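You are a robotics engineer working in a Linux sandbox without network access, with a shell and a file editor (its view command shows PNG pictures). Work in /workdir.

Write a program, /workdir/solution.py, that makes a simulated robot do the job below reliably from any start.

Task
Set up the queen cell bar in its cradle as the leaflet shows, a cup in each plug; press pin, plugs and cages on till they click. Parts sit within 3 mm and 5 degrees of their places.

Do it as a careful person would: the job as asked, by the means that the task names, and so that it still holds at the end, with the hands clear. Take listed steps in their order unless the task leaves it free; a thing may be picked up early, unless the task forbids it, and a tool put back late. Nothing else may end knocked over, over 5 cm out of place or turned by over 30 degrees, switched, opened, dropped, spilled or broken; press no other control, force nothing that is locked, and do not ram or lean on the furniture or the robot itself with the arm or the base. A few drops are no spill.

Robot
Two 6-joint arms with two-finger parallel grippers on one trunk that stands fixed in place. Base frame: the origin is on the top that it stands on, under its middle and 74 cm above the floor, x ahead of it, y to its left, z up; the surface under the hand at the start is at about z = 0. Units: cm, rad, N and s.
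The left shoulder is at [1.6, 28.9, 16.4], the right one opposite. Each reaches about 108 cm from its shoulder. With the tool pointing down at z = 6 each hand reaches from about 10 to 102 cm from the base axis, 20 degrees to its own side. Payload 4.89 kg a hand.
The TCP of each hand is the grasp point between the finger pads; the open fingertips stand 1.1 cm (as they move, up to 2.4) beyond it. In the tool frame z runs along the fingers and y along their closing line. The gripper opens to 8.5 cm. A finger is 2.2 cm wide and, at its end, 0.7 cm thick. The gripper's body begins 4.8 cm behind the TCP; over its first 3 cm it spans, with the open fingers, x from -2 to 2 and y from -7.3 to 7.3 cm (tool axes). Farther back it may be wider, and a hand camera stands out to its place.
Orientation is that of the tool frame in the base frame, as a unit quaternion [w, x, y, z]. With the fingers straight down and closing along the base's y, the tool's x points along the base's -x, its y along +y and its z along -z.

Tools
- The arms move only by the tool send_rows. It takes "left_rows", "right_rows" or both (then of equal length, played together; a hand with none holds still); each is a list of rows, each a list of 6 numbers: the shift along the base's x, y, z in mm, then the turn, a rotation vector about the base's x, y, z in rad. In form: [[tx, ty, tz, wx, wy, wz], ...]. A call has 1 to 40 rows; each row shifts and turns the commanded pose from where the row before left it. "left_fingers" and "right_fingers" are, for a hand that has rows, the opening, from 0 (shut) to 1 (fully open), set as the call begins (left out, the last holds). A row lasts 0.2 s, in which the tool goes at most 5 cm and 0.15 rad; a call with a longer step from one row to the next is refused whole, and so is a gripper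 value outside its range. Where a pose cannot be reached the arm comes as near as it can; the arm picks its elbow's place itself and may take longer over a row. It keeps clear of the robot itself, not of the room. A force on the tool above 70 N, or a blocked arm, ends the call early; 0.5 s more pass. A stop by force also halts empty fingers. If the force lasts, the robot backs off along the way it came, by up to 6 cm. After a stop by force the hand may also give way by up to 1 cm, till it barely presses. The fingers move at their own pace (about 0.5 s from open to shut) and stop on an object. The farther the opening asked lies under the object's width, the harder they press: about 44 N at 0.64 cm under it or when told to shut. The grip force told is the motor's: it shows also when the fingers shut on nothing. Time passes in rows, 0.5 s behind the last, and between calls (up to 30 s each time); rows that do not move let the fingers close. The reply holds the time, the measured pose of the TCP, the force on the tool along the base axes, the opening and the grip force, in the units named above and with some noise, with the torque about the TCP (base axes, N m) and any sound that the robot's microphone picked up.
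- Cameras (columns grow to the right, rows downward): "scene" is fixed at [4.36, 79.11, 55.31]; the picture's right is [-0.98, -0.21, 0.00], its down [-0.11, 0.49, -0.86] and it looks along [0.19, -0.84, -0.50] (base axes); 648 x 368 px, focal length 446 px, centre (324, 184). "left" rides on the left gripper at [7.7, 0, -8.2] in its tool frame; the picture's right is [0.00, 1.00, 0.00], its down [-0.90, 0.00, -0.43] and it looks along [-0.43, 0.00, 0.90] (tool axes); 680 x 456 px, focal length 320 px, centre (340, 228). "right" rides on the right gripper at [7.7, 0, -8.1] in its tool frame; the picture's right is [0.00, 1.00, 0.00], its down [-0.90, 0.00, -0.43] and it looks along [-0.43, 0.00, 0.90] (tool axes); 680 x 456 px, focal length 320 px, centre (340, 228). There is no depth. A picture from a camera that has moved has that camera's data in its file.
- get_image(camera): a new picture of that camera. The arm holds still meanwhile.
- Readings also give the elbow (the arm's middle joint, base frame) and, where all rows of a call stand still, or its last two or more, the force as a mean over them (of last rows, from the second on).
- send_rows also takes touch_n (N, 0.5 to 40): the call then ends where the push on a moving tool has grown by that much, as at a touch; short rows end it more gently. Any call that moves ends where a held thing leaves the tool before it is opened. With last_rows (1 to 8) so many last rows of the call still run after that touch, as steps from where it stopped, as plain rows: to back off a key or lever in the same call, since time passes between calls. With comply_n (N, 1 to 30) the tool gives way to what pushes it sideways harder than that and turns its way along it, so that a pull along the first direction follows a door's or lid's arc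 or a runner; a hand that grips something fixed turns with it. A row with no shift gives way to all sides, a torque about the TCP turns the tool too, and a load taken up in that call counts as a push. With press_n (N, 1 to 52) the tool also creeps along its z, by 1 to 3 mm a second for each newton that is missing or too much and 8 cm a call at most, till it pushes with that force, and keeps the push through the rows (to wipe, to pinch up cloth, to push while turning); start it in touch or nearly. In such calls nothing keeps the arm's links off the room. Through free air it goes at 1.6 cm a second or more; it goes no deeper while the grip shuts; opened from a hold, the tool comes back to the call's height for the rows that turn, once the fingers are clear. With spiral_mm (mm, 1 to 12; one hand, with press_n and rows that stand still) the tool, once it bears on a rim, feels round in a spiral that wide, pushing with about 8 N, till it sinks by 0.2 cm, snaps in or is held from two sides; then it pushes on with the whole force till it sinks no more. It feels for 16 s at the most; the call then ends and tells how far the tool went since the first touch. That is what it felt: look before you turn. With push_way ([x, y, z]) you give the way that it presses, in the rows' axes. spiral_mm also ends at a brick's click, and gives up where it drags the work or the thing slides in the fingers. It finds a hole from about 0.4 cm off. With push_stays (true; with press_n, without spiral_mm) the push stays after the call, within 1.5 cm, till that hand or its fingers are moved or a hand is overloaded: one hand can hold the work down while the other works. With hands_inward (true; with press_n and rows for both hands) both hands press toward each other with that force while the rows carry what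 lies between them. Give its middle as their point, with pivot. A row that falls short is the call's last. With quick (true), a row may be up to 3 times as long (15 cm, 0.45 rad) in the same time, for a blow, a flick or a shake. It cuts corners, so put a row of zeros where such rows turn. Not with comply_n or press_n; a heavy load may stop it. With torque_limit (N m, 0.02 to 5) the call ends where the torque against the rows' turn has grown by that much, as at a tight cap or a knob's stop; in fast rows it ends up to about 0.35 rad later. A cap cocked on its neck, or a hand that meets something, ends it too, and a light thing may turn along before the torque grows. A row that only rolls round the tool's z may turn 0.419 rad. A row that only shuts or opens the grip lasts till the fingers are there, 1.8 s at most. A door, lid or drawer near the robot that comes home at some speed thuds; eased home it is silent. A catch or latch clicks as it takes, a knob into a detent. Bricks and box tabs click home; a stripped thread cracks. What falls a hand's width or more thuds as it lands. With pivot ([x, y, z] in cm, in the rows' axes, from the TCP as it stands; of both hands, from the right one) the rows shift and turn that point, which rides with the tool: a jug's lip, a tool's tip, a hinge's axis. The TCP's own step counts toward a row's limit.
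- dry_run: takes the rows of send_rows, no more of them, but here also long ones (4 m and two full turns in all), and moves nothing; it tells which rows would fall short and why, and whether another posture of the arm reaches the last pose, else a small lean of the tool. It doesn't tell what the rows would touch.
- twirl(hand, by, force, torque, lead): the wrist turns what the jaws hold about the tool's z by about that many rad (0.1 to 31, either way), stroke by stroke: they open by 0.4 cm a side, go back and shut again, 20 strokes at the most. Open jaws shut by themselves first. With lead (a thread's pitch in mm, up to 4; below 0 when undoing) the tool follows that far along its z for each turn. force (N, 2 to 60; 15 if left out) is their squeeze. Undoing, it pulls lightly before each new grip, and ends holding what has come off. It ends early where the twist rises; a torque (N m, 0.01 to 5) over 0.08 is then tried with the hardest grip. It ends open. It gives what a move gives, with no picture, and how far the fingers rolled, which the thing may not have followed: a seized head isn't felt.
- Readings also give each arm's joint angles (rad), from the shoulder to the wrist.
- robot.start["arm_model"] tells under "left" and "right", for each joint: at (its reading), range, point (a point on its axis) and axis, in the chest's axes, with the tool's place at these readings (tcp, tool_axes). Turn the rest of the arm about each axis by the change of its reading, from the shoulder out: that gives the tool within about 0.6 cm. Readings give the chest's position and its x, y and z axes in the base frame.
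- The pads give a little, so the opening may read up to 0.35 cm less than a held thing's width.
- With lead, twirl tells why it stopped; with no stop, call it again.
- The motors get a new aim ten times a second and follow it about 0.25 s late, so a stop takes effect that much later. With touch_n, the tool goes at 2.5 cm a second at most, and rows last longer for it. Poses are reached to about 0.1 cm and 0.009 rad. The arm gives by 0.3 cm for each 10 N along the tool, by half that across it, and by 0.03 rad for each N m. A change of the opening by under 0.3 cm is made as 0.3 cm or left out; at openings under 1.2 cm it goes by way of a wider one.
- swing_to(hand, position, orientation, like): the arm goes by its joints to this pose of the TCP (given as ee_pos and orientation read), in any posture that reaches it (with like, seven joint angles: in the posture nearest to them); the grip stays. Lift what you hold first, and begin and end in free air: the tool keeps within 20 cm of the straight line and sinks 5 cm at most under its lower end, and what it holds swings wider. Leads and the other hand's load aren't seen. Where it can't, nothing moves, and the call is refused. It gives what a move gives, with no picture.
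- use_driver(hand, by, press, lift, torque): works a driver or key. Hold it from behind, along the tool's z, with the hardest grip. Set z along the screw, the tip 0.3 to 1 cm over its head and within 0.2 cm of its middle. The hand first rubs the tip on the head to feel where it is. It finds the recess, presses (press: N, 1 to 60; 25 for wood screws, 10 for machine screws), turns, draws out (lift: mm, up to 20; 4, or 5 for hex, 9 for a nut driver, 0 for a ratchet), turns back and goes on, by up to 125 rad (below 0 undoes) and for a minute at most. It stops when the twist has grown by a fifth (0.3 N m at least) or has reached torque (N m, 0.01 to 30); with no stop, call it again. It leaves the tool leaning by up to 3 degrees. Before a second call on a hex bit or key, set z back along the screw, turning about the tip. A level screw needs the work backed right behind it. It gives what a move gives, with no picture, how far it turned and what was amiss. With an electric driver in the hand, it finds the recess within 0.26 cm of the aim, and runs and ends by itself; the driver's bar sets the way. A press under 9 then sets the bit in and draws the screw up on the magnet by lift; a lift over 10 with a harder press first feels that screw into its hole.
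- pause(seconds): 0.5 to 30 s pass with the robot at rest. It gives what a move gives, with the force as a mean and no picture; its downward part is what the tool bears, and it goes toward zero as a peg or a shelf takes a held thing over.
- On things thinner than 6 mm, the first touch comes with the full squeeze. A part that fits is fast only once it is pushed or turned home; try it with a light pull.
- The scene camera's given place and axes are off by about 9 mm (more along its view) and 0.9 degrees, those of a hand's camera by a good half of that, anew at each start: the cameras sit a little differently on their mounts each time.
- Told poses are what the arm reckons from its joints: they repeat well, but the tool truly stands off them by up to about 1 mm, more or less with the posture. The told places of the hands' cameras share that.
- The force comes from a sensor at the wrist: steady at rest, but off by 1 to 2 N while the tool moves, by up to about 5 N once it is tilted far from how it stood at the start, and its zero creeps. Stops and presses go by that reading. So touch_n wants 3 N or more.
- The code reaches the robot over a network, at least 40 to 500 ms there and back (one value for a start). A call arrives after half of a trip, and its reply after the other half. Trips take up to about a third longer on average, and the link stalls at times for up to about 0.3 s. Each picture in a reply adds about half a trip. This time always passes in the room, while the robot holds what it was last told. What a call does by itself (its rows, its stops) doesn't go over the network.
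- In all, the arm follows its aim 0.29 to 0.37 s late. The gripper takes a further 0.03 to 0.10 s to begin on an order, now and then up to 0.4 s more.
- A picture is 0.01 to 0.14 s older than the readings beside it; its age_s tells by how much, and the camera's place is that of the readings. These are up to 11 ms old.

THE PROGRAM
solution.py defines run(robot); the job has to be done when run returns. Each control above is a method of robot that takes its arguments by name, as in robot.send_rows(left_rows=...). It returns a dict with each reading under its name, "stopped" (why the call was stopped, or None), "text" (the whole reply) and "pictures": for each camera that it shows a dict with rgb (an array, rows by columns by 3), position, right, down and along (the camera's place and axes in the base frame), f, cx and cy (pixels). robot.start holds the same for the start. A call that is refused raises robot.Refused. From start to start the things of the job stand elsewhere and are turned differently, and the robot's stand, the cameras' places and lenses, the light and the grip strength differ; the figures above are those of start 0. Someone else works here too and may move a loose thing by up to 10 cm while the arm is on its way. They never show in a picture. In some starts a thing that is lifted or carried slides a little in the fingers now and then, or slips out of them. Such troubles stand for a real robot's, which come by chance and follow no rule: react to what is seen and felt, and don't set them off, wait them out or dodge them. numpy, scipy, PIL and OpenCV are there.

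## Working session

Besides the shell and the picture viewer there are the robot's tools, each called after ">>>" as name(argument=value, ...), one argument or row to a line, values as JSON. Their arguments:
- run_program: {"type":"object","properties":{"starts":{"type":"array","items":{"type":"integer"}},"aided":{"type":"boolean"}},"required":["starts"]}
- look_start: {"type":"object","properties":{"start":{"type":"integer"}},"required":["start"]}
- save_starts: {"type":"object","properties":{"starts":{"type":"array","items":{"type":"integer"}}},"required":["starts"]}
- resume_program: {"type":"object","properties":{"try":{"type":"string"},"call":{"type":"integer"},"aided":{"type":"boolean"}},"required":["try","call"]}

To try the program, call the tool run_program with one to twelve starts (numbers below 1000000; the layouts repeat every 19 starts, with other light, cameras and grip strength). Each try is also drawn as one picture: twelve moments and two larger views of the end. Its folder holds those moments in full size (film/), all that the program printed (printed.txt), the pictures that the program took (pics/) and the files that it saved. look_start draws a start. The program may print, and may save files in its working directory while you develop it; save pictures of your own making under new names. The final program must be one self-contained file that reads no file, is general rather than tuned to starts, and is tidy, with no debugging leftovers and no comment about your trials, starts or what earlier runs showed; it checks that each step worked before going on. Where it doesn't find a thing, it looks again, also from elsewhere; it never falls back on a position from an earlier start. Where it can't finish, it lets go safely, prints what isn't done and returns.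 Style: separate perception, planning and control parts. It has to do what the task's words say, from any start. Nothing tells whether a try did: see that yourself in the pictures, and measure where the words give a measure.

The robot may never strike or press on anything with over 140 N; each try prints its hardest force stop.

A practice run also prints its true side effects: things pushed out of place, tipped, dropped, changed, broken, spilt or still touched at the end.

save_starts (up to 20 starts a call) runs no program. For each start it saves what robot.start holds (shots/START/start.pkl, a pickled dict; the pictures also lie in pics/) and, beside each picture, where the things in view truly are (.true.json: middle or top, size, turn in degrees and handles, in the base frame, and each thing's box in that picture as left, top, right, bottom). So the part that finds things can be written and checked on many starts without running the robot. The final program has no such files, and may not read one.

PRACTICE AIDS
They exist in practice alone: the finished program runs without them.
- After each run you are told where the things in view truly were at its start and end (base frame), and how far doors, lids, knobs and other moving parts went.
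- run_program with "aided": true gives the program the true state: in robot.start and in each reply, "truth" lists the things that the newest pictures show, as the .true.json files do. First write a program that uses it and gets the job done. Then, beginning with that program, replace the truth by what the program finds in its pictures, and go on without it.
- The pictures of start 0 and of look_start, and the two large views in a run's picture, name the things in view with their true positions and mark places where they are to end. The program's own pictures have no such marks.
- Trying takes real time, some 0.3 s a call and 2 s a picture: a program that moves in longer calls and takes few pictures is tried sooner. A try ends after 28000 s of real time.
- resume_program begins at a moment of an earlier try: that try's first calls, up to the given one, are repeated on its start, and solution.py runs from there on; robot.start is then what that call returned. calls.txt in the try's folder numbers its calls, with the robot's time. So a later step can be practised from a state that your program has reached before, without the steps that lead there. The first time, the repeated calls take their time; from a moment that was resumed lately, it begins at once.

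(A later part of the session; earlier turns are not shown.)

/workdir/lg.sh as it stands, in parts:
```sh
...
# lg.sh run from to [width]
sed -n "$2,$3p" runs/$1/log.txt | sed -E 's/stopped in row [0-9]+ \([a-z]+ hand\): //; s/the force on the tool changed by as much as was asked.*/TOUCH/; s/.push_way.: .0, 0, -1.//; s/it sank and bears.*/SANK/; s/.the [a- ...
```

```bash
cd /workdir && for s in 030_start71 030_start74 030_start78; do echo "== $s"; grep -B9 -A8 "shut to 1.2" runs/$s/log.txt | cut -c1-230; done
```

```text
== 030_start71
  press_on h=-0.01 clicked=True
PLAN t=254.9 plug seat [ 32.47 -14.47   3.7 ] loose 4/12 1.1s left seat at [45.46 38.98  1.1 ] st 1 m=3.42 g=-0.48 w=2.1 pick [15.  0.] 1.95 o=3.4 place [-60.   0.] 1.95 o=3.4
    send 262.0 left {'left_fingers': 0.4} -> [45.54, 38.92, 9.31] F [-0.7, -0.3, -0.6] w 3.4 0.0 {} 
  locate_resting #28 plug off [-0. -0.  0.  0.  0. -0.] sup 0.82 ev 2.17 st 1 0.1s  
  locate_resting #28 plug off [ 0.04  0.01  0.   -0.    0.   -0.  ] sup 0.64 ev 1.32 st -1 0.1s  
    send 267.1 left {'touch_n': 6} -> [45.45, 39.02, 4.23] F [0.0, 0.1, 0.1] w 3.4 0.0 {} 
    send 273.4 left {'touch_n': 5} -> [45.33, 38.99, 3.31] F [-0.1, -0.2, 0.0] w 3.4 0.0 {} 
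    send 274.9 left {'touch_n': 5} -> [45.42, 39.11, 3.21] F [-0.1, -0.1, 0.1] w 3.4 0.1 {} 
    send 276.7 left {'left_fingers': 0.15294117647058825} -> [45.42, 39.11, 3.21] F [0.0, 0.0, 0.3] w 1.27 0.0 {} 
SETBACK 276.7 #28 the fingers shut to 1.27 cm on what should be 2.10 cm wide
    send 278.5 left {'left_fingers': 0.4} -> [45.42, 39.11, 3.21] F [-0.3, 0.0, -0.1] w 3.4 0.1 {} 
PLAN t=280.5 plug seat [ 32.47 -14.47   3.7 ] loose 4/12 0.8s left seat at [48.67 33.94  1.1 ] st 1 m=3.42 g=-0.48 w=2.1 pick [0. 0.] 1.95 o=3.4 place [-60.   0.] 1.95 o=3.4
  locate_resting #30 plug off [ 0. -0.  0. -0. -0. -0.] sup 0.84 ev 2.32 st 1 0.1s  
  locate_resting #30 plug off [ 0.04 -0.    0.   -0.    0.   -0.  ] sup 0.65 ev 1.39 st -1 0.1s  
    send 289.0 left {'touch_n': 6} -> [48.74, 33.91, 4.25] F [0.2, -0.2, 0.3] w 3.4 0.1 {} 
    send 295.6 left {'touch_n': 5} -> [48.63, 33.89, 3.23] F [0.2, -0.1, -0.1] w 3.4 0.0 {} 
    send 297.0 left {'touch_n': 5} -> [48.78, 33.87, 3.24] F [-0.1, -0.2, 0.1] w 3.4 0.2 {} 
    send 298.9 left {'left_fingers': 0.15294117647058825} -> [48.77, 33.87, 3.23] F [0.0, -0.1, 0.3] w 2.07 22.3 {} 
== 030_start74
    send 262.5 right {'press_n': 25.0, 'push_way': [0, 0, -1], 'spiral_mm': 3} -> [37.44, -29.4, 6.83] F [0.0, -0.2, 2.0] w 2.08 26.4 {'the right tool went since the first touch': [-0.13, 0.11, -0.71], 'heard': 'snap'} stopped in 
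  press_home plug ok=True h=-0.18 clicked=True lateral [-0.09  0.16]
    send 264.1 right {'right_fingers': 0.4} -> [37.44, -29.4, 6.83] F [0.6, 0.3, 0.3] w 3.36 0.1 {} 
PLAN t=265.7 plug seat [ 37.53 -23.55   3.7 ] loose 3/11 0.6s right seat at [48.79  8.38  1.1 ] st 1 m=3.38 g=-0.48 w=2.1 pick [45. -0.] 1.95 o=3.4 place [75.  0.] 1.91 o=3.4
  locate_resting #29 plug off [-0. -0.  0.  0.  0. -0.] sup 0.88 ev 2.55 st 1 0.1s  
  locate_resting #29 plug off [ 0.03  0.02  0.   -0.    0.   -0.  ] sup 0.70 ev 1.65 st -1 0.1s  
    send 273.3 right {'touch_n': 6} -> [48.79, 8.38, 4.36] F [0.5, 0.1, 0.1] w 3.36 0.0 {} 
    send 277.8 right {'touch_n': 5} -> [48.77, 8.35, 3.28] F [0.1, 0.3, 0.4] w 3.36 0.1 {} 
    send 279.4 right {'right_fingers': 0.15294117647058825} -> [48.77, 8.35, 3.28] F [0.1, 0.4, 0.6] w 1.28 0.0 {} 
SETBACK 279.4 #29 the fingers shut to 1.28 cm on what should be 2.10 cm wide
    send 280.9 right {'right_fingers': 0.4} -> [48.77, 8.35, 3.28] F [0.3, 0.6, 0.5] w 3.36 0.1 {} 
PLAN t=282.7 plug seat [ 37.53 -23.55   3.7 ] loose 2/10 0.4s right seat at [29.48 10.49  1.1 ] st 1 m=3.38 g=-0.48 w=2.1 pick [45. -0.] 1.95 o=3.4 place [75.  0.] 1.91 o=3.4
  locate_resting #31 plug off [ 0. -0. -0.  0. -0.  0.] sup 0.85 ev 2.33 st 1 0.1s  
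  locate_resting #31 plug off [ 0.03  0.02  0.   -0.    0.   -0.  ] sup 0.68 ev 1.52 st -1 0.1s  
    send 289.5 right {'touch_n': 6} -> [29.54, 10.51, 4.25] F [0.2, 0.2, 0.3] w 3.36 0.2 {} 
    send 294.8 right {'touch_n': 5} -> [29.47, 10.49, 3.31] F [0.5, 0.2, 0.4] w 3.36 0.1 {} 
    send 296.4 right {'right_fingers': 0.15294117647058825} -> [29.47, 10.49, 3.31] F [0.5, 0.2, 0.3] w 2.08 26.2 {} 
  locate_held #32 plug off [-0.01 -0.02 -0.    0.    0.   -0.  ] sup 0.68 ev 1.42 st 1 0.1s  GUESS 
== 030_start78
    send 239.2 left {'left_fingers': 0.4} -> [37.49, -14.37, 6.89] F [0.2, 0.3, 0.4] w 3.35 0.1 {} 
PLAN t=240.8 plug seat [37.48 -8.46  3.7 ] loose 3/11 0.7s left seat at [25.5  21.75  1.1 ] st 1 m=3.41 g=-0.48 w=2.1 pick [-15.   0.] 1.95 o=3.4 place [-75.   0.] 1.94 o=3.4
    send 245.9 left {'left_fingers': 0.4} -> [25.46, 21.69, 9.21] F [0.3, -0.4, 0.1] w 3.35 0.1 {} 
  locate_resting #29 plug off [-0.  0.  0.  0. -0. -0.] sup 0.85 ev 2.35 st 1 0.1s  
  locate_resting #29 plug off [ 0.03 -0.01  0.    0.    0.   -0.  ] sup 0.66 ev 1.48 st -1 0.1s  
    send 247.7 left {'left_fingers': 0.4} -> [25.46, 21.69, 9.21] F [0.4, -0.1, 0.1] w 3.35 0.0 {} 
    send 251.2 left {'touch_n': 6} -> [25.62, 21.72, 4.34] F [0.1, -0.2, 0.7] w 3.35 0.0 {} 
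    send 256.6 left {'touch_n': 5} -> [25.59, 21.8, 3.29] F [0.2, -0.1, 0.8] w 3.35 0.1 {} 
    send 258.1 left {'left_fingers': 0.15294117647058825} -> [25.59, 21.8, 3.29] F [0.2, -0.2, 1.1] w 1.27 0.0 {} 
SETBACK 258.1 #29 the fingers shut to 1.27 cm on what should be 2.10 cm wide
    send 259.7 left {'left_fingers': 0.4} -> [25.59, 21.8, 3.28] F [0.1, -0.3, 0.8] w 3.35 0.1 {} 
PLAN t=261.3 plug seat [37.48 -8.46  3.7 ] loose 3/11 0.6s left seat at [26.01 16.72  1.1 ] st 1 m=3.41 g=-0.48 w=2.1 pick [-30.   0.] 1.95 o=3.4 place [-75.   0.] 1.94 o=3.4
    send 265.1 left {'left_fingers': 0.4} -> [26.01, 16.68, 9.25] F [-0.1, 0.4, 0.2] w 3.35 0.0 {} 
  locate_resting #31 plug off [-0.  0.  0.  0. -0. -0.] sup 0.83 ev 2.27 st 1 0.1s  
  locate_resting #31 plug off [ 0.03 -0.02  0.    0.    0.   -0.  ] sup 0.64 ev 1.30 st -1 0.1s  
    send 267.2 left {'left_fingers': 0.4} -> [26.0, 16.68, 9.25] F [0.0, 0.6, 0.3] w 3.35 0.0 {} 
    send 270.7 left {'touch_n': 6} -> [26.01, 16.72, 4.25] F [0.4, -0.2, 0.5] w 3.35 0.1 {} 
    send 273.6 left {'touch_n': 5} -> [25.98, 16.63, 3.3] F [0.1, 0.2, 0.0] w 3.35 0.0 {} 
```

```bash
cd /workdir && for s in runs/030*; do echo "$s $(grep -E 'press_home (cage|bar)' $s/log.txt | sed -E 's/.*press_home (.).* h=(\S+) clicked=(.).*/\1\2\3/' | tr '\n' ' ') on: $(grep -E 'press_on' $s/log.txt | sed -E 's/.*h=(\S+) clicked=(.).*/\1\2/' | tr '\n' ' ') grip $(grep -B1 'press_home cage' $s/log.txt | grep -o ' w \S* \S*' | head -1)"; done
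```

```text
runs/030_start42 b-0.76F c0.14F c0.04F c-0.05F c0.11F  on: 0.02T 0.02T 0.03T 0.02T 0.02T  grip  w 2.92 17.6
runs/030_start62 b-0.35F c0.12F c0.01F c3.49F c0.02F c0.07F  on: -0.06T 0.01T 0.06T 0.02T -0.04T  grip  w 2.92 17.0
runs/030_start71 b0.04F c-0.01F c-0.03F c0.07F c0.05F  on: -0.01T 0.01T 0.03T 0.03T 0.01T  grip  w 2.93 22.6
runs/030_start72 b0.02F c0.09T c-0.13T c0.04T c0.02T  on: 0.01T  grip  w 2.91 43.5
runs/030_start73 b0.05F c-0.03T c0.02T c-0.02T c0.04F  on: 0.03T 0.01T  grip  w 2.91 33.3
runs/030_start74 b-0.11F c-0.05T c-0.01F c0.05F c0.03F  on: -0.07T 0.01T 0.01T -0.01T  grip  w 2.92 26.0
runs/030_start75 b-0.51F c0.00F c0.11F c0.16F c-0.10T  on: -0.03T 0.02T 0.04T 0.03T  grip  w 2.92 22.7
runs/030_start76 b-0.00F c-0.01T c-0.00T c-0.09T c-0.03T  on: -0.00T  grip  w 2.91 36.4
runs/030_start77 b-0.01F c0.04F c-0.03T c0.02T c0.11F  on: -0.04T 0.00T 0.01T  grip  w 2.93 29.1
runs/030_start78 b-0.00F c0.03T c0.10F c-0.04F c0.12F  on: -0.03T 0.02T 0.02T 0.03T  grip  w 2.92 22.0
runs/030_start79 b0.02F c0.01T c-0.00T c0.03T c-0.13T  on: -0.03T  grip  w 2.93 42.0
runs/030_start80 b-0.05F c-0.13T c-0.07T c-0.06T c0.03F  on: 0.03T 0.03T  grip  w 2.91 31.2
```

```bash
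cd /workdir && grep -B14 -A12 "h=3.49" runs/030_start62/log.txt | cut -c1-250; grep -B8 "press_home bar" runs/030_start42/log.txt | cut -c1-260
```

```text
    send 867.8 right {'touch_n': 5} -> [31.89, -34.07, 2.95] F [-0.2, -0.5, 0.3] w 4.2 0.1 {} 
    send 869.7 right {'right_fingers': 0.25411764705882356} -> [31.87, -34.06, 3.0] F [-0.2, -0.4, 0.3] w 2.96 19.1 {} 
  locate_held #59 cage off [ 0.06 -0.03  0.    0.   -0.    0.  ] sup 0.71 ev 3.52 st 0 0.1s  GUESS 
    send 886.1 right {'touch_n': 3} -> [19.98, 12.02, 2.96] F [0.2, 0.3, 1.0] w 2.96 18.8 {} stopped in row 8 (right hand): the force on the tool changed by as much as was asked; the commanded pose now l
    send 888.0 right {'right_fingers': 0.4894117647058824} -> [19.98, 12.01, 2.96] F [-0.1, -0.1, 0.7] w 4.11 0.0 {} 
PLAN t=890.0 cage seat [32.5  -1.52  3.6 ] loose 2/2 0.3s right seat at [19.75 11.97  1.5 ] st 0 m=3.75 g=-0.10 w=2.86 pick [ 90. -35.] 1.90 o=4.2 place [45. 55.] 1.95 o=4.2
  locate_resting #61 cage off [-0.   -0.01 -0.    0.   -0.   -0.  ] sup 0.73 ev 3.81 st 0 0.1s  
  locate_resting #61 cage off [ 0.01  0.12 -0.    0.   -0.    0.  ] sup 0.49 ev -2.65 st 0 0.1s  
    send 899.2 right {'touch_n': 6} -> [19.82, 9.6, 3.75] F [0.2, -0.9, 0.9] w 4.11 0.0 {} 
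    send 903.1 right {'touch_n': 5} -> [19.72, 9.62, 2.69] F [0.6, -0.7, 2.0] w 4.11 0.1 {} 
    send 905.0 right {'right_fingers': 0.25411764705882356} -> [19.71, 9.61, 2.69] F [0.1, -0.7, 1.6] w 2.87 16.2 {} 
  locate_held #62 cage off [ 0.27 -0.01 -0.   -0.    0.15 -0.  ] sup 0.73 ev 0.98 st 1 0.1s  GUESS 
  locate_held #63 cage off [ 0.02 -0.03 -0.   -0.    0.   -0.  ] sup 0.62 ev 0.81 st 1 0.1s  GUESS 
    send 922.5 right {'touch_n': 4} -> [33.42, -0.64, 13.14] F [0.4, 3.1, -0.3] w 2.84 16.5 {} stopped in row 7 (right hand): the force on the tool changed by as much as was asked; the commanded pose now l
  press_home cage ok=False h=3.49 clicked=False lateral [ 0.01 -0.04]
  locate_held #64 cage off [-0.33 -0.    0.    0.    0.02  0.  ] sup 0.79 ev 1.01 st 1 0.1s  GUESS 
    send 933.9 right {'touch_n': 4} -> [33.15, -0.8, 10.84] F [0.8, 2.8, 0.6] w 2.84 16.5 {} 
    send 938.6 right {'touch_n': 4} -> [33.16, -0.8, 9.76] F [0.4, 2.6, 2.3] w 2.84 15.5 {} stopped in row 10 (right hand): the force on the tool changed by as much as was asked; the commanded pose now 
    send 941.4 right {'press_n': 7.65, 'push_way': [0, 0, -1]} -> [33.18, -0.78, 9.74] F [0.2, 2.8, 7.4] w 2.84 16.0 {} 
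    send 944.1 right {'press_n': 7.65, 'push_way': [0, 0, -1]} -> [33.2, -0.76, 9.74] F [0.2, 3.0, 7.7] w 2.84 16.6 {} 
  press_home cage ok=True h=0.02 clicked=False lateral [0.03 0.08]
    send 946.4 right {'right_fingers': 0.4894117647058824} -> [33.2, -0.76, 9.76] F [0.3, 2.8, 1.2] w 4.17 0.0 {} 
  locate_seated #65 cage off [-0.01 -0.   -0.08 -0.   -0.    0.  ] sup 0.79 ev 3.32 st 1 0.0s  
    send 950.9 right {'right_fingers': 0.0} -> [36.16, 2.25, 13.7] F [0.4, 2.8, -0.1] w 0.0 22.4 {} 
    send 959.0 right {'touch_n': 4} -> [32.44, -1.54, 14.62] F [0.6, 0.1, 0.7] w 0.0 22.5 {} 
    send 961.9 right {'touch_n': 4} -> [32.5, -1.49, 13.29] F [0.5, -0.5, 1.9] w 0.0 17.7 {} stopped in row 10 (right hand): the force on the tool changed by as much as was asked; the commanded pose now 
    send 964.7 right {'press_n': 25.1, 'push_way': [0, 0, -1]} -> [32.55, -1.47, 13.16] F [-2.3, -3.6, 23.9] w 0.0 18.3 {'heard': 'snap'} 
  locate_resting #20 bar off [ 0.06  0.02 -0.    0.   -0.    0.  ] sup 0.67 ev 26.06 st 1 0.1s  
    send 120.2 left {'touch_n': 6} -> [22.67, -12.14, 3.56] F [-0.4, 0.2, 0.4] w 3.84 0.2 {} 
    send 126.4 left {'touch_n': 5} -> [22.67, -12.1, 2.54] F [-0.9, 0.1, 0.3] w 3.84 0.1 {} 
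    send 128.2 left {'left_fingers': 0.21176470588235294} -> [22.67, -12.1, 2.55] F [-0.6, 0.2, 0.4] w 2.48 17.5 {} 
  locate_held #21 bar off [-0.03 -0.01  0.    0.    0.01 -0.  ] sup 0.53 ev 8.32 st 1 0.2s  GUESS 
    send 139.6 left {'touch_n': 4} -> [37.5, -10.03, 6.34] F [-0.1, 0.3, 0.3] w 2.48 18.1 {} 
    send 142.1 left {'touch_n': 4} -> [37.52, -10.03, 5.52] F [-0.6, 0.6, 0.8] w 2.48 17.6 {} stopped in row 8 (left hand): the force on the tool changed by as much as was asked; the commanded pose now li
    send 158.9 left {'press_n': 9.0, 'push_way': [0, 0, -1], 'spiral_mm': 3} -> [37.56, -9.87, 4.39] F [-0.6, 5.2, 0.3] w 2.48 17.5 {'the left tool went since the first touch': [0.02, 0.18, -0.76]} stopped in row 3 (left hand): it sank and bears again, or is h
  press_home bar ok=True h=-0.76 clicked=False lateral [0.05 0.18]
```

View /workdir/runs/030_start62/film.png

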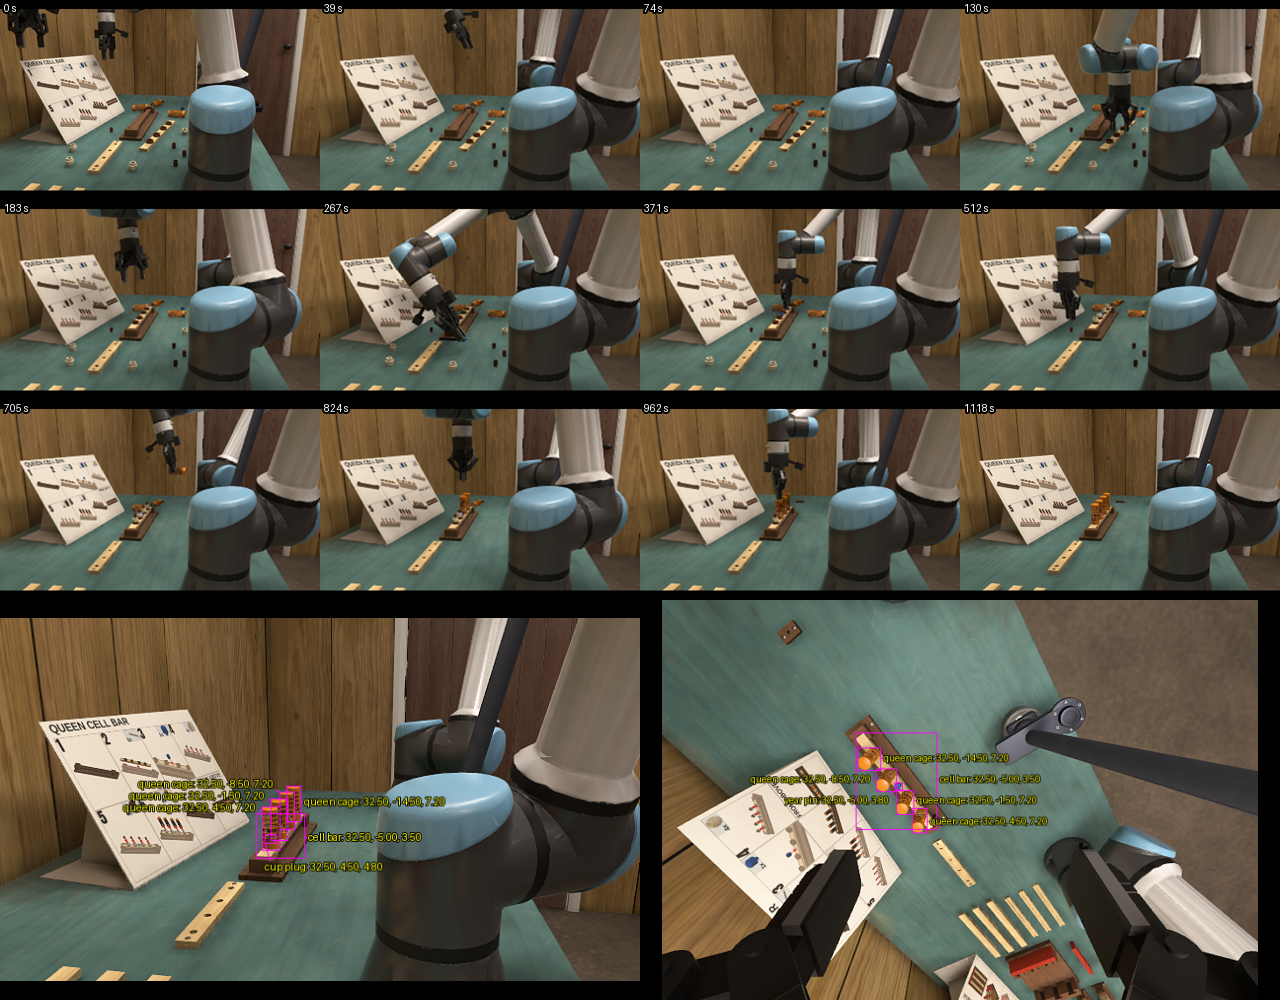

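>>> run_program(
  starts=[81,82,83,84,85,86,87,88,89,90,91,92],
)

```text
start 81: the program ran to its end; ended at 915 s after 529 calls; force stops 0; side effects: none; picture: runs/031_start81/film.png
truly, at the start (base frame, cm): cell bar middle [23.5, 5.4, 0.9], turned 79.0 degrees; cell cup middle [41.5, 5.1, 0.9], turned -69.0 degrees; cup plug middle [43.6, 31.0, 1.1], turned 52.0 degrees; queen cage middle [31.8, -34.2, 1.5], turned -110.0 degrees; cup plug middle [26.2, 31.0, 1.1], turned -150.0 degrees; queen cage middle [19.8, -17.3, 1.5], turned -5.0 degrees; cup plug middle [47.2, 22.5, 1.1], turned -116.0 degrees; queen cage middle [8.4, -6.7, 1.5], turned 84.0 degrees; cup plug middle [14.9, 3.6, 1.1], turned 111.0 degrees; queen cage middle [38.2, -25.1, 1.5], turned 18.0 degrees; year pin middle [18.1, -28.7, 0.8], turned 107.0 degrees; leaflet middle [57.6, -3.1, 13.3], turned -98.0 degrees; top bar middle [44.9, 55.5, 0.9], turned -90.0 degrees; top bar middle [39.6, 55.5, 0.9], turned -90.0 degrees
truly, at the end (base frame, cm): cell bar middle [32.5, -5.0, 3.5], turned 90.0 degrees; cell cup middle [32.5, -14.5, 6.2], turned -84.0 degrees; cell cup middle [32.5, -1.5, 6.2], turned 30.0 degrees; cell cup middle [32.5, -8.5, 6.2], turned -121.0 degrees; cup plug middle [32.5, -8.5, 4.8], turned 66.0 degrees; queen cage middle [32.5, -1.5, 7.2], turned 55.0 degrees; queen cage middle [32.5, -14.5, 7.2], turned -59.0 degrees; cup plug middle [32.5, -14.5, 4.8], turned -162.0 degrees; queen cage middle [32.5, 4.5, 7.2], turned 58.0 degrees; queen cage middle [32.5, -8.5, 7.2], turned 59.0 degrees; year pin middle [32.5, -5.0, 3.8], turned 113.0 degrees
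The cell bar is set up.

start 82: the program ran to its end; ended at 1041 s after 541 calls; force stops 0; side effects: none; picture: runs/031_start82/film.png
truly, at the start (base frame, cm): cell bar middle [20.1, 0.2, 0.9], turned -98.0 degrees; cell cup middle [49.0, -3.6, 0.9], turned -100.0 degrees; cell cup middle [33.9, 45.2, 0.9], turned 152.0 degrees; cup plug middle [49.1, 24.9, 1.1], turned -51.0 degrees; queen cage middle [28.6, -11.0, 1.5], turned -110.0 degrees; cup plug middle [44.6, 26.0, 1.1], turned 12.0 degrees; queen cage middle [38.5, -23.5, 1.5], turned 51.0 degrees; cup plug middle [37.4, 22.5, 1.1], turned 95.0 degrees; queen cage middle [25.9, -43.5, 1.5], turned 161.0 degrees; cup plug middle [47.1, 12.3, 1.1], turned -55.0 degrees; queen cage middle [49.6, -20.2, 1.5], turned -94.0 degrees; year pin middle [42.6, -14.9, 0.8], turned -18.0 degrees; leaflet middle [64.7, 6.6, 13.3], turned -95.0 degrees
truly, at the end (base frame, cm): cell bar middle [37.5, 0.0, 3.5], turned -90.0 degrees; cell cup middle [37.5, -9.5, 6.2], turned -117.0 degrees; cell cup middle [37.5, 3.5, 6.2], turned 92.0 degrees; cell cup middle [37.5, -3.5, 6.2], turned 157.0 degrees; cell cup middle [37.5, 9.5, 6.2], turned 139.0 degrees; cup plug middle [37.5, -3.5, 4.8], turned -127.0 degrees; queen cage middle [37.5, 3.5, 7.2], turned 91.0 degrees; cup plug middle [37.5, -9.5, 4.8], turned -48.0 degrees; queen cage middle [37.5, -3.5, 7.2], turned 62.0 degrees; cup plug middle [37.5, 9.5, 4.8], turned 67.0 degrees; queen cage middle [37.5, 9.5, 7.2], turned 18.0 degrees; cup plug middle [37.5, 3.5, 4.8], turned -115.0 degrees; queen cage middle [37.5, -9.5, 7.2], turned 43.0 degrees; year pin middle [37.5, 0.0, 3.8], turned 146.0 degrees
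The cell bar is set up.

start 83: the program ran to its end; ended at 853 s after 485 calls; force stops 0; side effects: none; picture: runs/031_start83/film.png
truly, at the start (base frame, cm): cell bar middle [22.2, 19.7, 0.9], turned -100.0 degrees; cell cup middle [54.0, -8.7, 0.9], turned -116.0 degrees; cell cup middle [20.1, -4.9, 0.9], turned 9.0 degrees; cell cup middle [46.1, 4.1, 0.9], turned 126.0 degrees; cell cup middle [48.1, -1.0, 0.9], turned 98.0 degrees; cup plug middle [34.9, 25.4, 1.1], turned 143.0 degrees; queen cage middle [21.0, -11.1, 1.5], turned 29.0 degrees; cup plug middle [30.6, 1.9, 1.1], turned 93.0 degrees; queen cage middle [51.7, -16.3, 1.5], turned 134.0 degrees; cup plug middle [45.3, 32.3, 1.1], turned 29.0 degrees; queen cage middle [44.3, -7.2, 1.5], turned 64.0 degrees; cup plug middle [30.1, -18.9, 1.1], turned 163.0 degrees; queen cage middle [36.9, -41.6, 1.5], turned 167.0 degrees; year pin middle [50.8, -38.1, 0.8], turned 92.0 degrees; leaflet middle [68.1, -12.6, 13.3], turned -89.0 degrees
truly, at the end (base frame, cm): cell bar middle [37.5, -10.0, 3.5], turned -90.0 degrees; cell cup middle [37.5, -0.4, 6.2], turned -85.0 degrees; cell cup middle [37.6, -6.5, 6.2], turned 126.0 degrees; cell cup middle [37.5, -19.4, 6.2], turned 83.0 degrees; queen cage middle [37.5, -13.5, 7.2], turned 166.0 degrees; cup plug middle [37.5, -0.5, 4.8], turned 138.0 degrees; queen cage middle [37.5, -19.5, 7.2], turned -44.0 degrees; queen cage middle [37.5, -6.5, 7.2], turned 30.0 degrees; cup plug middle [37.5, -13.5, 4.8], turned -137.0 degrees; queen cage middle [37.5, -0.5, 7.2], turned 35.0 degrees; year pin middle [37.5, -10.0, 3.8], turned -91.0 degrees
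The cell bar is set up.

start 84: the program ran to its end; ended at 798 s after 502 calls; force stops 0; side effects: none; picture: runs/031_start84/film.png
truly, at the start (base frame, cm): cell bar middle [21.4, -15.1, 0.9], turned 102.0 degrees; cell cup middle [48.3, 29.8, 0.9], turned 106.0 degrees; cell cup middle [38.8, 14.9, 0.9], turned -10.0 degrees; cell cup middle [47.0, 35.8, 0.9], turned -50.0 degrees; cup plug middle [8.5, -3.2, 1.1], turned 170.0 degrees; queen cage middle [41.1, -16.6, 1.5], turned 77.0 degrees; cup plug middle [47.1, 12.7, 1.1], turned 152.0 degrees; queen cage middle [19.4, -35.0, 1.5], turned -179.0 degrees; cup plug middle [21.6, 6.0, 1.1], turned -68.0 degrees; queen cage middle [44.3, -26.2, 1.5], turned 24.0 degrees; cup plug middle [16.9, 16.2, 1.1], turned 166.0 degrees; queen cage middle [39.5, 0.3, 1.5], turned -68.0 degrees; year pin middle [35.7, -28.0, 0.8], turned 51.0 degrees; leaflet middle [61.8, 1.0, 13.3], turned -93.0 degrees
truly, at the end (base frame, cm): cell bar middle [32.5, 0.0, 3.5], turned 90.0 degrees; cell cup middle [32.5, -9.5, 6.2], turned 91.0 degrees; cell cup middle [32.5, -3.5, 6.2], turned 34.0 degrees; cell cup middle [32.5, 9.5, 6.2], turned -157.0 degrees; cell cup middle [32.5, 3.4, 6.2], turned -66.0 degrees; cup plug middle [32.5, 9.5, 4.8], turned -129.0 degrees; queen cage middle [32.5, -9.5, 7.2], turned 31.0 degrees; cup plug middle [32.5, -9.5, 4.8], turned 166.0 degrees; queen cage middle [32.5, 9.5, 7.2], turned 40.0 degrees; cup plug middle [32.5, -3.5, 4.8], turned -54.0 degrees; queen cage middle [32.5, 3.5, 7.2], turned 59.0 degrees; cup plug middle [32.5, 3.5, 4.8], turned 180.0 degrees; queen cage middle [32.5, -3.5, 7.2], turned 44.0 degrees; year pin middle [32.5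, 0.0, 3.8], turned -129.0 degrees
The cell bar is set up.

start 85: the program ran to its end; ended at 794 s after 485 calls; force stops 0; side effects: none; picture: runs/031_start85/film.png
truly, at the start (base frame, cm): cell cup middle [46.0, 27.0, 0.9], turned -30.0 degrees; cell cup middle [27.8, 10.0, 0.9], turned -69.0 degrees; cell cup middle [26.9, 18.5, 0.9], turned -176.0 degrees; cell cup middle [50.5, -6.4, 0.9], turned 101.0 degrees; cup plug middle [27.1, 41.5, 1.1], turned 136.0 degrees; queen cage middle [50.3, -24.1, 1.5], turned 2.0 degrees; cup plug middle [53.0, 28.3, 1.1], turned -177.0 degrees; cup plug middle [35.8, 35.3, 1.1], turned 175.0 degrees; queen cage middle [46.0, 12.6, 1.5], turned 38.0 degrees; cup plug middle [32.1, 20.9, 1.1], turned -127.0 degrees; queen cage middle [41.5, -20.9, 1.5], turned -80.0 degrees; year pin middle [42.6, -13.8, 0.8], turned -151.0 degrees; leaflet middle [66.8, 8.9, 13.3], turned -90.0 degrees
truly, at the end (base frame, cm): cell bar middle [37.5, 0.0, 3.5], turned -90.0 degrees; cell cup middle [37.5, -9.4, 6.2], turned -74.0 degrees; cell cup middle [37.5, -3.4, 6.2], turned -84.0 degrees; cell cup middle [37.5, 9.5, 6.2], turned -176.0 degrees; cell cup middle [37.5, 3.5, 6.2], turned 101.0 degrees; cup plug middle [37.5, 9.5, 4.8], turned 120.0 degrees; queen cage middle [37.5, -3.5, 7.2], turned 58.0 degrees; cup plug middle [37.5, -3.5, 4.8], turned 108.0 degrees; queen cage middle [37.5, 9.5, 7.2], turned 19.0 degrees; cup plug middle [37.5, 3.5, 4.8], turned 84.0 degrees; queen cage middle [37.5, -9.5, 7.2], turned 76.0 degrees; cup plug middle [37.5, -9.5, 4.8], turned -172.0 degrees; queen cage middle [37.5, 3.5, 7.2], turned 46.0 degrees; year pin middle [37.5, 0.0, 3.8], turned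 -89.0 degrees
While seating a cage: it lies otherwise than planned for.
The cell bar is set up.

start 86: the program ran to its end; ended at 785 s after 487 calls; force stops 0; side effects: none; picture: runs/031_start86/film.png
truly, at the start (base frame, cm): cell bar middle [11.0, -20.7, 0.9], turned 132.0 degrees; cell cup middle [40.1, 9.4, 0.9], turned 72.0 degrees; cell cup middle [43.1, 4.5, 0.9], turned 1.0 degrees; cup plug middle [17.6, 8.4, 1.1], turned -81.0 degrees; queen cage middle [42.2, -16.4, 1.5], turned 139.0 degrees; cup plug middle [43.7, 26.9, 1.1], turned -74.0 degrees; queen cage middle [22.6, -40.1, 1.5], turned 10.0 degrees; queen cage middle [31.2, -24.8, 1.5], turned -104.0 degrees; cup plug middle [21.7, -5.3, 1.1], turned 76.0 degrees; queen cage middle [39.9, -2.1, 1.5], turned 43.0 degrees; leaflet middle [60.2, -10.9, 13.3], turned -93.0 degrees; top bar middle [44.9, 55.5, 0.9], turned -90.0 degrees
truly, at the end (base frame, cm): cell bar middle [32.5, -5.0, 3.5], turned 90.0 degrees; cell cup middle [32.5, -14.5, 6.2], turned 42.0 degrees; cell cup middle [32.5, -8.5, 6.2], turned -176.0 degrees; cell cup middle [32.5, 4.5, 6.2], turned -142.0 degrees; cell cup middle [32.5, -1.5, 6.2], turned 2.0 degrees; cup plug middle [32.5, 4.5, 4.8], turned -38.0 degrees; queen cage middle [32.5, -1.5, 7.2], turned 60.0 degrees; cup plug middle [32.5, -14.5, 4.8], turned -134.0 degrees; queen cage middle [32.5, -14.5, 7.2], turned 30.0 degrees; cup plug middle [32.5, -1.5, 4.8], turned -89.0 degrees; queen cage middle [32.5, 4.5, 7.2], turned -9.0 degrees; cup plug middle [32.5, -8.5, 4.8], turned 62.0 degrees; queen cage middle [32.5, -8.5, 7.2], turned 46.0 degrees; year pin middle [32.5, -5.0, 3.8], turned -155.0 degrees
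While seating a plug: it is not where it was seen.
While seating a plug: it is not where it was seen.
The cell bar is set up.

start 87: the program ran to its end; ended at 834 s after 489 calls; force stops 0; side effects: none; picture: runs/031_start87/film.png
truly, at the start (base frame, cm): cell bar middle [51.9, 5.7, 0.9], turned 92.0 degrees; cell cup middle [21.0, 40.4, 0.9], turned 146.0 degrees; cell cup middle [52.5, 24.3, 0.9], turned 20.0 degrees; cell cup middle [44.9, 31.9, 0.9], turned -9.0 degrees; cell cup middle [34.7, 42.2, 0.9], turned 141.0 degrees; cup plug middle [20.8, 29.0, 1.1], turned 68.0 degrees; queen cage middle [41.1, -23.1, 1.5], turned 11.0 degrees; cup plug middle [9.7, 25.5, 1.1], turned 142.0 degrees; queen cage middle [52.9, -34.9, 1.5], turned 20.0 degrees; cup plug middle [44.0, -5.4, 1.1], turned -31.0 degrees; queen cage middle [29.5, -4.2, 1.5], turned -112.0 degrees; cup plug middle [32.6, 13.5, 1.1], turned -96.0 degrees; queen cage middle [49.1, -26.5, 1.5], turned -106.0 degrees; year pin middle [42.6, -36.4, 0.8], turned -19.0 degrees; leaflet middle [66.8, 0.2, 13.3], turned -93.0 degrees; top bar middle [49.9, 60.5, 0.9], turned -90.0 degrees
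truly, at the end (base frame, cm): cell bar middle [37.5, 0.0, 3.5], turned 90.0 degrees; cell cup middle [37.5, -3.5, 6.2], turned -54.0 degrees; cell cup middle [37.5, -9.5, 6.2], turned 66.0 degrees; cup plug middle [37.5, -3.5, 4.8], turned 37.0 degrees; queen cage middle [37.5, -3.5, 7.2], turned 43.0 degrees; queen cage middle [37.5, 9.5, 7.2], turned 13.0 degrees; queen cage middle [37.5, -9.5, 7.2], turned 28.0 degrees; queen cage middle [37.5, 3.5, 7.2], turned 45.0 degrees; year pin middle [37.5, 0.0, 3.8], turned -74.0 degrees
The cell bar is set up.

start 88: the program ran to its end; ended at 955 s after 607 calls; force stops 0; side effects: none; picture: runs/031_start88/film.png
truly, at the start (base frame, cm): cell bar middle [44.1, -27.1, 0.9], turned -97.0 degrees; cup plug middle [35.5, 7.2, 1.1], turned 119.0 degrees; queen cage middle [12.4, -74.4, 1.5], turned 97.0 degrees; cup plug middle [17.6, -25.5, 1.1], turned 89.0 degrees; queen cage middle [14.7, -62.3, 1.5], turned 94.0 degrees; cup plug middle [25.8, -29.7, 1.1], turned -38.0 degrees; queen cage middle [17.0, -51.1, 1.5], turned -118.0 degrees; cup plug middle [47.7, 1.7, 1.1], turned 59.0 degrees; queen cage middle [43.9, -60.8, 1.5], turned -5.0 degrees; year pin middle [42.5, -50.1, 0.8], turned 49.0 degrees; top bar middle [39.6, 25.5, 0.9], turned -90.0 degrees; top bar middle [34.3, 25.5, 0.9], turned -90.0 degrees; top bar middle [44.9, 25.5, 0.9], turned -90.0 degrees
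truly, at the end (base frame, cm): cell bar middle [32.5, -35.0, 3.5], turned -90.0 degrees; queen cage middle [32.5, -38.5, 7.2], turned 30.0 degrees; queen cage middle [32.5, -31.5, 7.2], turned 162.0 degrees; cup plug middle [32.5, -44.5, 4.8], turned -83.0 degrees; queen cage middle [32.5, -25.5, 7.2], turned 14.0 degrees; cup plug middle [32.5, -38.5, 4.8], turned -42.0 degrees; queen cage middle [32.5, -44.5, 7.2], turned 62.0 degrees; year pin middle [32.5, -35.0, 3.8], turned -92.0 degrees
While seating a cage: it is not where it was seen.
While seating a cage: the right arm fell short (stopped in row 4 (right hand): the held thing left the tool; the commanded pose is now the measured one).
The cell bar is set up.

start 89: the program ran to its end; ended at 905 s after 540 calls; force stops 0; side effects: none; picture: runs/031_start89/film.png
truly, at the start (base frame, cm): cell bar middle [12.6, -24.2, 0.9], turned -148.0 degrees; cell cup middle [33.1, 37.0, 0.9], turned -16.0 degrees; cup plug middle [24.5, 19.7, 1.1], turned 65.0 degrees; queen cage middle [42.6, -49.2, 1.5], turned -167.0 degrees; cup plug middle [62.9, 18.4, 1.1], turned 103.0 degrees; queen cage middle [35.6, -35.2, 1.5], turned 161.0 degrees; cup plug middle [46.8, 19.5, 1.1], turned 45.0 degrees; queen cage middle [39.6, -41.0, 1.5], turned -177.0 degrees; cup plug middle [18.4, 0.5, 1.1], turned 151.0 degrees; queen cage middle [53.6, -54.0, 1.5], turned -3.0 degrees; year pin middle [44.7, -21.7, 0.8], turned -85.0 degrees; leaflet middle [58.6, -15.8, 13.3], turned -88.0 degrees
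truly, at the end (base frame, cm): cell bar middle [37.5, -10.0, 3.5], turned -90.0 degrees; cell cup middle [37.4, -0.5, 6.2], turned 101.0 degrees; cell cup middle [37.5, -6.5, 6.2], turned -33.0 degrees; cup plug middle [37.5, -0.5, 4.8], turned 35.0 degrees; queen cage middle [37.5, -13.5, 7.2], turned 75.0 degrees; cup plug middle [37.5, -6.5, 4.8], turned 43.0 degrees; queen cage middle [37.5, -0.5, 7.2], turned 75.0 degrees; queen cage middle [37.5, -6.5, 7.2], turned 71.0 degrees; cup plug middle [37.5, -13.5, 4.8], turned 136.0 degrees; queen cage middle [37.5, -19.5, 7.2], turned 58.0 degrees; year pin middle [37.5, -10.0, 3.8], turned 87.0 degrees
While seating a cup: the fingers shut to 0.99 cm on what should be 1.18 cm wide.
The cell bar is set up.

start 90: the program ran to its end; ended at 795 s after 475 calls; force stops 0; side effects: none; picture: runs/031_start90/film.png
truly, at the start (base frame, cm): cell bar middle [18.7, -0.7, 0.9], turned -119.0 degrees; cell cup middle [43.0, 8.6, 0.9], turned -72.0 degrees; cell cup middle [40.1, -12.6, 0.9], turned 21.0 degrees; cup plug middle [45.4, 39.0, 1.1], turned 158.0 degrees; queen cage middle [41.5, -21.7, 1.5], turned 102.0 degrees; cup plug middle [32.6, 21.4, 1.1], turned -91.0 degrees; queen cage middle [27.0, -47.5, 1.5], turned -106.0 degrees; cup plug middle [27.1, 24.6, 1.1], turned -15.0 degrees; queen cage middle [46.2, -10.2, 1.5], turned -134.0 degrees; queen cage middle [42.5, -34.7, 1.5], turned -177.0 degrees; year pin middle [24.9, -22.6, 0.8], turned 170.0 degrees; leaflet middle [62.5, -9.4, 13.3], turned -91.0 degrees; top bar middle [44.9, 55.5, 0.9], turned -90.0 degrees
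truly, at the end (base frame, cm): cell bar middle [32.5, -5.0, 3.5], turned -90.0 degrees; cell cup middle [32.5, 4.5, 6.2], turned -83.0 degrees; queen cage middle [32.5, -1.5, 7.2], turned 77.0 degrees; cup plug middle [32.5, -1.5, 4.8], turned -136.0 degrees; queen cage middle [32.5, -8.5, 7.2], turned 30.0 degrees; queen cage middle [32.5, -14.5, 7.2], turned 44.0 degrees; cup plug middle [32.5, 4.5, 4.8], turned -126.0 degrees; queen cage middle [32.5, 4.5, 7.2], turned 62.0 degrees; year pin middle [32.5, -5.0, 3.8], turned -74.0 degrees
The cell bar is set up.

start 91: the program ran to its end; ended at 794 s after 462 calls; force stops 0; side effects: none; picture: runs/031_start91/film.png
truly, at the start (base frame, cm): cell bar middle [16.9, 13.2, 0.9], turned -101.0 degrees; cell cup middle [47.0, 8.6, 0.9], turned -22.0 degrees; cell cup middle [48.8, 4.4, 0.9], turned 61.0 degrees; cup plug middle [25.1, 35.7, 1.1], turned -170.0 degrees; queen cage middle [47.9, -28.6, 1.5], turned 103.0 degrees; cup plug middle [30.3, 12.8, 1.1], turned 76.0 degrees; queen cage middle [26.5, -18.9, 1.5], turned -16.0 degrees; cup plug middle [16.6, 32.0, 1.1], turned 61.0 degrees; queen cage middle [26.4, 2.3, 1.5], turned 47.0 degrees; cup plug middle [33.6, 22.2, 1.1], turned 171.0 degrees; queen cage middle [46.0, -7.6, 1.5], turned -85.0 degrees; year pin middle [27.4, -30.6, 0.8], turned 9.0 degrees; leaflet middle [65.1, -11.6, 13.3], turned -85.0 degrees
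truly, at the end (base frame, cm): cell bar middle [37.5, 0.0, 3.5], turned -90.0 degrees; cell cup middle [37.5, 9.5, 6.2], turned -64.0 degrees; cell cup middle [37.5, 3.5, 6.2], turned -23.0 degrees; cell cup middle [37.5, -3.6, 6.2], turned 61.0 degrees; cell cup middle [37.5, -9.5, 6.2], turned -45.0 degrees; cup plug middle [37.5, 3.5, 4.8], turned -79.0 degrees; queen cage middle [37.5, -3.5, 7.2], turned 44.0 degrees; cup plug middle [37.5, -3.5, 4.8], turned 121.0 degrees; queen cage middle [37.5, 3.5, 7.2], turned 44.0 degrees; cup plug middle [37.5, 9.5, 4.8], turned 121.0 degrees; queen cage middle [37.5, 9.5, 7.2], turned 29.0 degrees; cup plug middle [37.5, -9.5, 4.8], turned 110.0 degrees; queen cage middle [37.5, -9.5, 7.2], turned 43.0 degrees; year pin middle [37.5, 0.0, 3.8], turned -48.0 degrees
The cell bar is set up.

start 92: the program ran to its end; ended at 739 s after 470 calls; force stops 0; side effects: none; picture: runs/031_start92/film.png
truly, at the start (base frame, cm): cell bar middle [16.9, 5.5, 0.9], turned -114.0 degrees; cell cup middle [47.7, 4.6, 0.9], turned -45.0 degrees; cell cup middle [51.1, 30.1, 0.9], turned 148.0 degrees; cup plug middle [38.4, 9.0, 1.1], turned -104.0 degrees; queen cage middle [45.8, -32.1, 1.5], turned -79.0 degrees; cup plug middle [35.1, 22.2, 1.1], turned 77.0 degrees; queen cage middle [22.7, -33.6, 1.5], turned -15.0 degrees; cup plug middle [42.9, 4.3, 1.1], turned 161.0 degrees; queen cage middle [49.7, -47.3, 1.5], turned 64.0 degrees; cup plug middle [24.9, -21.2, 1.1], turned 54.0 degrees; queen cage middle [46.5, -13.8, 1.5], turned 94.0 degrees; year pin middle [32.2, -26.8, 0.8], turned 92.0 degrees; leaflet middle [64.5, -7.0, 13.3], turned -96.0 degrees; top bar middle [49.9,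 50.5, 0.9], turned -90.0 degrees; top bar middle [44.6, 50.5, 0.9], turned -90.0 degrees; top bar middle [39.3, 50.5, 0.9], turned -90.0 degrees
truly, at the end (base frame, cm): cell bar middle [37.5, -10.0, 3.5], turned -90.0 degrees; queen cage middle [37.5, -6.5, 7.2], turned 31.0 degrees; queen cage middle [37.5, -0.5, 7.2], turned -142.0 degrees; queen cage middle [37.5, -13.5, 7.2], turned 30.0 degrees; queen cage middle [37.5, -19.5, 7.2], turned 46.0 degrees; year pin middle [37.5, -10.0, 3.8], turned 63.0 degrees
While seating a cage: it lies otherwise than planned for.
While seating a cage: it lies otherwise than planned for.
The cell bar is set up.
```

```bash
cd /workdir && for s in 031_start86 031_start92; do echo "== $s"; grep -B7 -A2 "SETBACK" runs/$s/log.txt | grep -v "    send" | cut -c1-210; done; for s in 031_start88 031_start89; do echo "== $s"; grep -B3 -A4 "SETBACK" runs/$s/log.txt | cut -c1-210; done
```

```text
== 031_start86
  press_home plug ok=True h=-0.01 clicked=True lateral [-0.03  0.05]
PLAN t=296.1 plug seat [32.48 -8.49  3.7 ] loose 3/11 0.6s left seat at [17.59  8.34  1.1 ] st 1 m=3.42 g=-0.48 w=2.1 pick [-45.   0.] 1.95 o=3.4 place [-75.   0.] 1.94 o=3.4
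  search_round plug [17.59  8.34  1.1 ] 3 5 -> True #33 ['[11.04  8.35  1.1 ] st 1 ']
SETBACK 299.3 #33 it is not where it was seen
PLAN t=299.3 plug seat [32.48 -8.49  3.7 ] loose 3/11 0.6s left seat at [21.68 -5.28  1.1 ] st 1 m=3.42 g=-0.48 w=2.1 pick [-60.   0.] 1.95 o=3.4 place [-75.   0.] 1.94 o=3.4
  locate_resting #34 plug off [-0.  0.  0. -0.  0. -0.] sup 0.82 ev 2.19 st 1 0.1s  
--
  press_home plug ok=True h=-0.04 clicked=True lateral [-0.19  0.05]
PLAN t=337.1 plug seat [32.47 -1.49  3.7 ] loose 2/10 0.4s left seat at [11.04  8.35  1.1 ] st 1 m=3.18 g=-0.48 w=2.1 pick [-105.    0.] 1.72 o=3.4 place [-75.   0.] 1.94 o=3.4
  search_round plug [11.04  8.35  1.1 ] 2 5 -> True #37 ['[8.55 8.34 1.1 ] st 1 ']
SETBACK 345.3 #37 it is not where it was seen
PLAN t=345.3 plug seat [32.47 -1.49  3.7 ] loose 2/10 0.6s left seat at [24.24 34.92  1.1 ] st 1 m=3.05 g=-0.60 w=2.1 pick [-45.  15.] 1.69 o=3.4 place [-45.  15.] 1.95 o=3.4
== 031_start92
  press_home cage ok=True h=-0.10 clicked=True lateral [0.05 0.05]
PLAN t=569.2 cage seat [ 37.53 -13.49   3.6 ] loose 3/3 0.4s left seat at [ 22.66 -33.54   1.5 ] st 0 m=3.33 g=-0.10 w=2.86 pick [166. -35.] 1.65 o=4.2 place [30. 55.] 1.78 o=4.2
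  locate_resting #52 cage off [ 0.01 -0.   -0.   -0.   -0.    0.  ] sup 0.65 ev 3.30 st 0 0.1s  
  locate_resting #52 cage off [-0.09  0.   -0.    0.    0.   -0.01] sup 0.55 ev -1.65 st 0 0.1s  
SETBACK 580.1 #52 it lies otherwise than planned for
PLAN t=580.1 cage seat [ 37.53 -13.49   3.6 ] loose 3/3 0.5s right seat at [ 49.82 -47.31   1.5 ] st 0 m=3.59 g=-0.10 w=2.86 pick [-114.  -35.] 1.74 o=4.2 place [30. 55.] 1.95 o=4.2
--
  press_home cage ok=True h=-0.08 clicked=True lateral [ 0.06 -0.04]
PLAN t=672.4 cage seat [37.54 -0.49  3.6 ] loose 1/1 0.3s right seat at [ 17.85 -31.42   1.5 ] st 0 m=3.24 g=-0.43 w=2.86 pick [-17.  60.] 1.86 o=4.2 place [-30. -30.] 1.82 o=4.2
  locate_resting #57 cage off [ 0.04 -0.01 -0.   -0.   -0.    0.  ] sup 0.69 ev 3.25 st 0 0.1s  
  locate_resting #57 cage off [-0.01  0.01 -0.   -0.   -0.    0.01] sup 0.54 ev -1.51 st 0 0.1s  
SETBACK 678.2 #57 it lies otherwise than planned for
PLAN t=678.2 cage seat [37.54 -0.49  3.6 ] loose 1/1 0.2s right seat at [ 14.56 -30.21   1.5 ] st 0 m=2.93 g=-0.43 w=2.86 pick [-19.  60.] 1.54 o=4.2 place [-30. -30.] 1.82 o=4.2
  locate_resting #58 cage off [ 0. -0. -0. -0. -0. -0.] sup 0.69 ev 2.89 st 0 0.1s  
== 031_start88
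  locate_resting #62 cage off [-0.3   0.29  0.   -0.    0.    0.  ] sup 0.17 ev -1.23 st 0 0.1s  
    send 747.5 right {'right_fingers': 1.0} -> [28.79, 4.67, 18.33] F [-1.4, -0.1, 0.5] w 8.48 0.0 {} 
  search_round cage [26.   0.   1.5] 2 5 -> True #63 ['[24.52  1.32  1.5 ] st 0 ']
SETBACK 747.5 #63 it is not where it was seen
PLAN t=747.5 cage seat [ 32.45 -31.52   3.6 ] loose 2/2 0.4s right seat at [24.52  1.32  1.5 ] st 0 m=3.74 g=-0.10 w=2.86 pick [ 45. -35.] 1.95 o=4.2 place [45. 55.] 1.90 o=4.2
    send 749.5 right {'right_fingers': 0.4894117647058824} -> [28.79, 4.68, 18.33] F [-1.5, 0.0, 0.4] w 4.16 0.1 {} 
  locate_resting #64 cage off [ 0.01  0.01 -0.    0.   -0.   -0.  ] sup 0.71 ev 4.00 st 0 0.1s  
  locate_resting #64 cage off [ 0.06  0.06 -0.    0.   -0.   -0.  ] sup 0.47 ev -2.65 st 0 0.1s  
--
    send 759.8 right {'touch_n': 5} -> [22.93, -0.2, 2.7] F [1.1, -0.4, -0.9] w 4.16 0.0 {} 
    send 761.8 right {'right_fingers': 0.25411764705882356} -> [22.93, -0.2, 2.7] F [1.3, -0.4, -0.8] w 2.84 16.8 {} 
    send 766.0 right {} -> [25.29, -7.11, 17.96] F [0.9, -0.2, -0.5] w 2.11 0.1 {'heard': 'thud'} stopped in row 4 (right hand): the held thing left the tool; the commanded pose is now the measured one
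SETBACK 766.0 #64 the right arm fell short (stopped in row 4 (right hand): the held thing left the tool; the commanded pose is now the measured one)
FALLEN cage [26.49 -5.93 16.06] #64
    send 771.0 right {'right_fingers': 1.0} -> [31.22, -3.26, 18.33] F [-1.3, -0.4, 1.2] w 8.48 0.0 {} 
  search_round cage [26.49 -5.93 16.06] 2 5 -> True #65 ['[29.73  1.03  1.5 ] st 0 ']
PLAN t=771.0 cage seat [ 32.45 -31.52   3.6 ] loose 2/2 0.5s right seat at [29.73  1.03  1.5 ] st 0 m=3.22 g=-0.10 w=2.86 pick [ 19. -35.] 1.90 o=4.2 place [75. 55.] 1.42 o=4.2
== 031_start89
    send 466.1 left {'touch_n': 6} -> [33.09, 37.02, 4.08] F [0.5, -0.2, 0.6] w 2.49 0.1 {} 
    send 469.4 left {'touch_n': 5} -> [33.09, 37.03, 3.19] F [0.1, -0.2, 0.4] w 2.49 0.0 {} 
    send 471.0 left {'left_fingers': 0.10941176470588235} -> [33.09, 37.03, 3.19] F [0.2, 0.0, 0.6] w 0.99 0.0 {} 
SETBACK 471.0 #41 the fingers shut to 0.99 cm on what should be 1.18 cm wide
    send 472.6 left {'left_fingers': 0.2917647058823529} -> [33.09, 37.03, 3.19] F [0.1, -0.2, 0.6] w 2.49 0.0 {} 
PLAN t=474.2 cup seat [37.54 -6.49  5.3 ] loose 2/6 0.3s left seat at [26.62 34.19  0.85] st 1 m=3.59 g=-0.29 w=1.18 pick [-30.  15.] 1.93 o=2.5 place [-45.  15.] 1.95 o=2.5
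  locate_resting #43 cup off [-0. -0.  0. -0. -0. -0.] sup 0.90 ev 2.32 st 1 0.1s  
  locate_resting #43 cup off [ 0.1  -0.07  0.    0.   -0.   -0.  ] sup 0.69 ev 1.93 st -1 0.1s  
```

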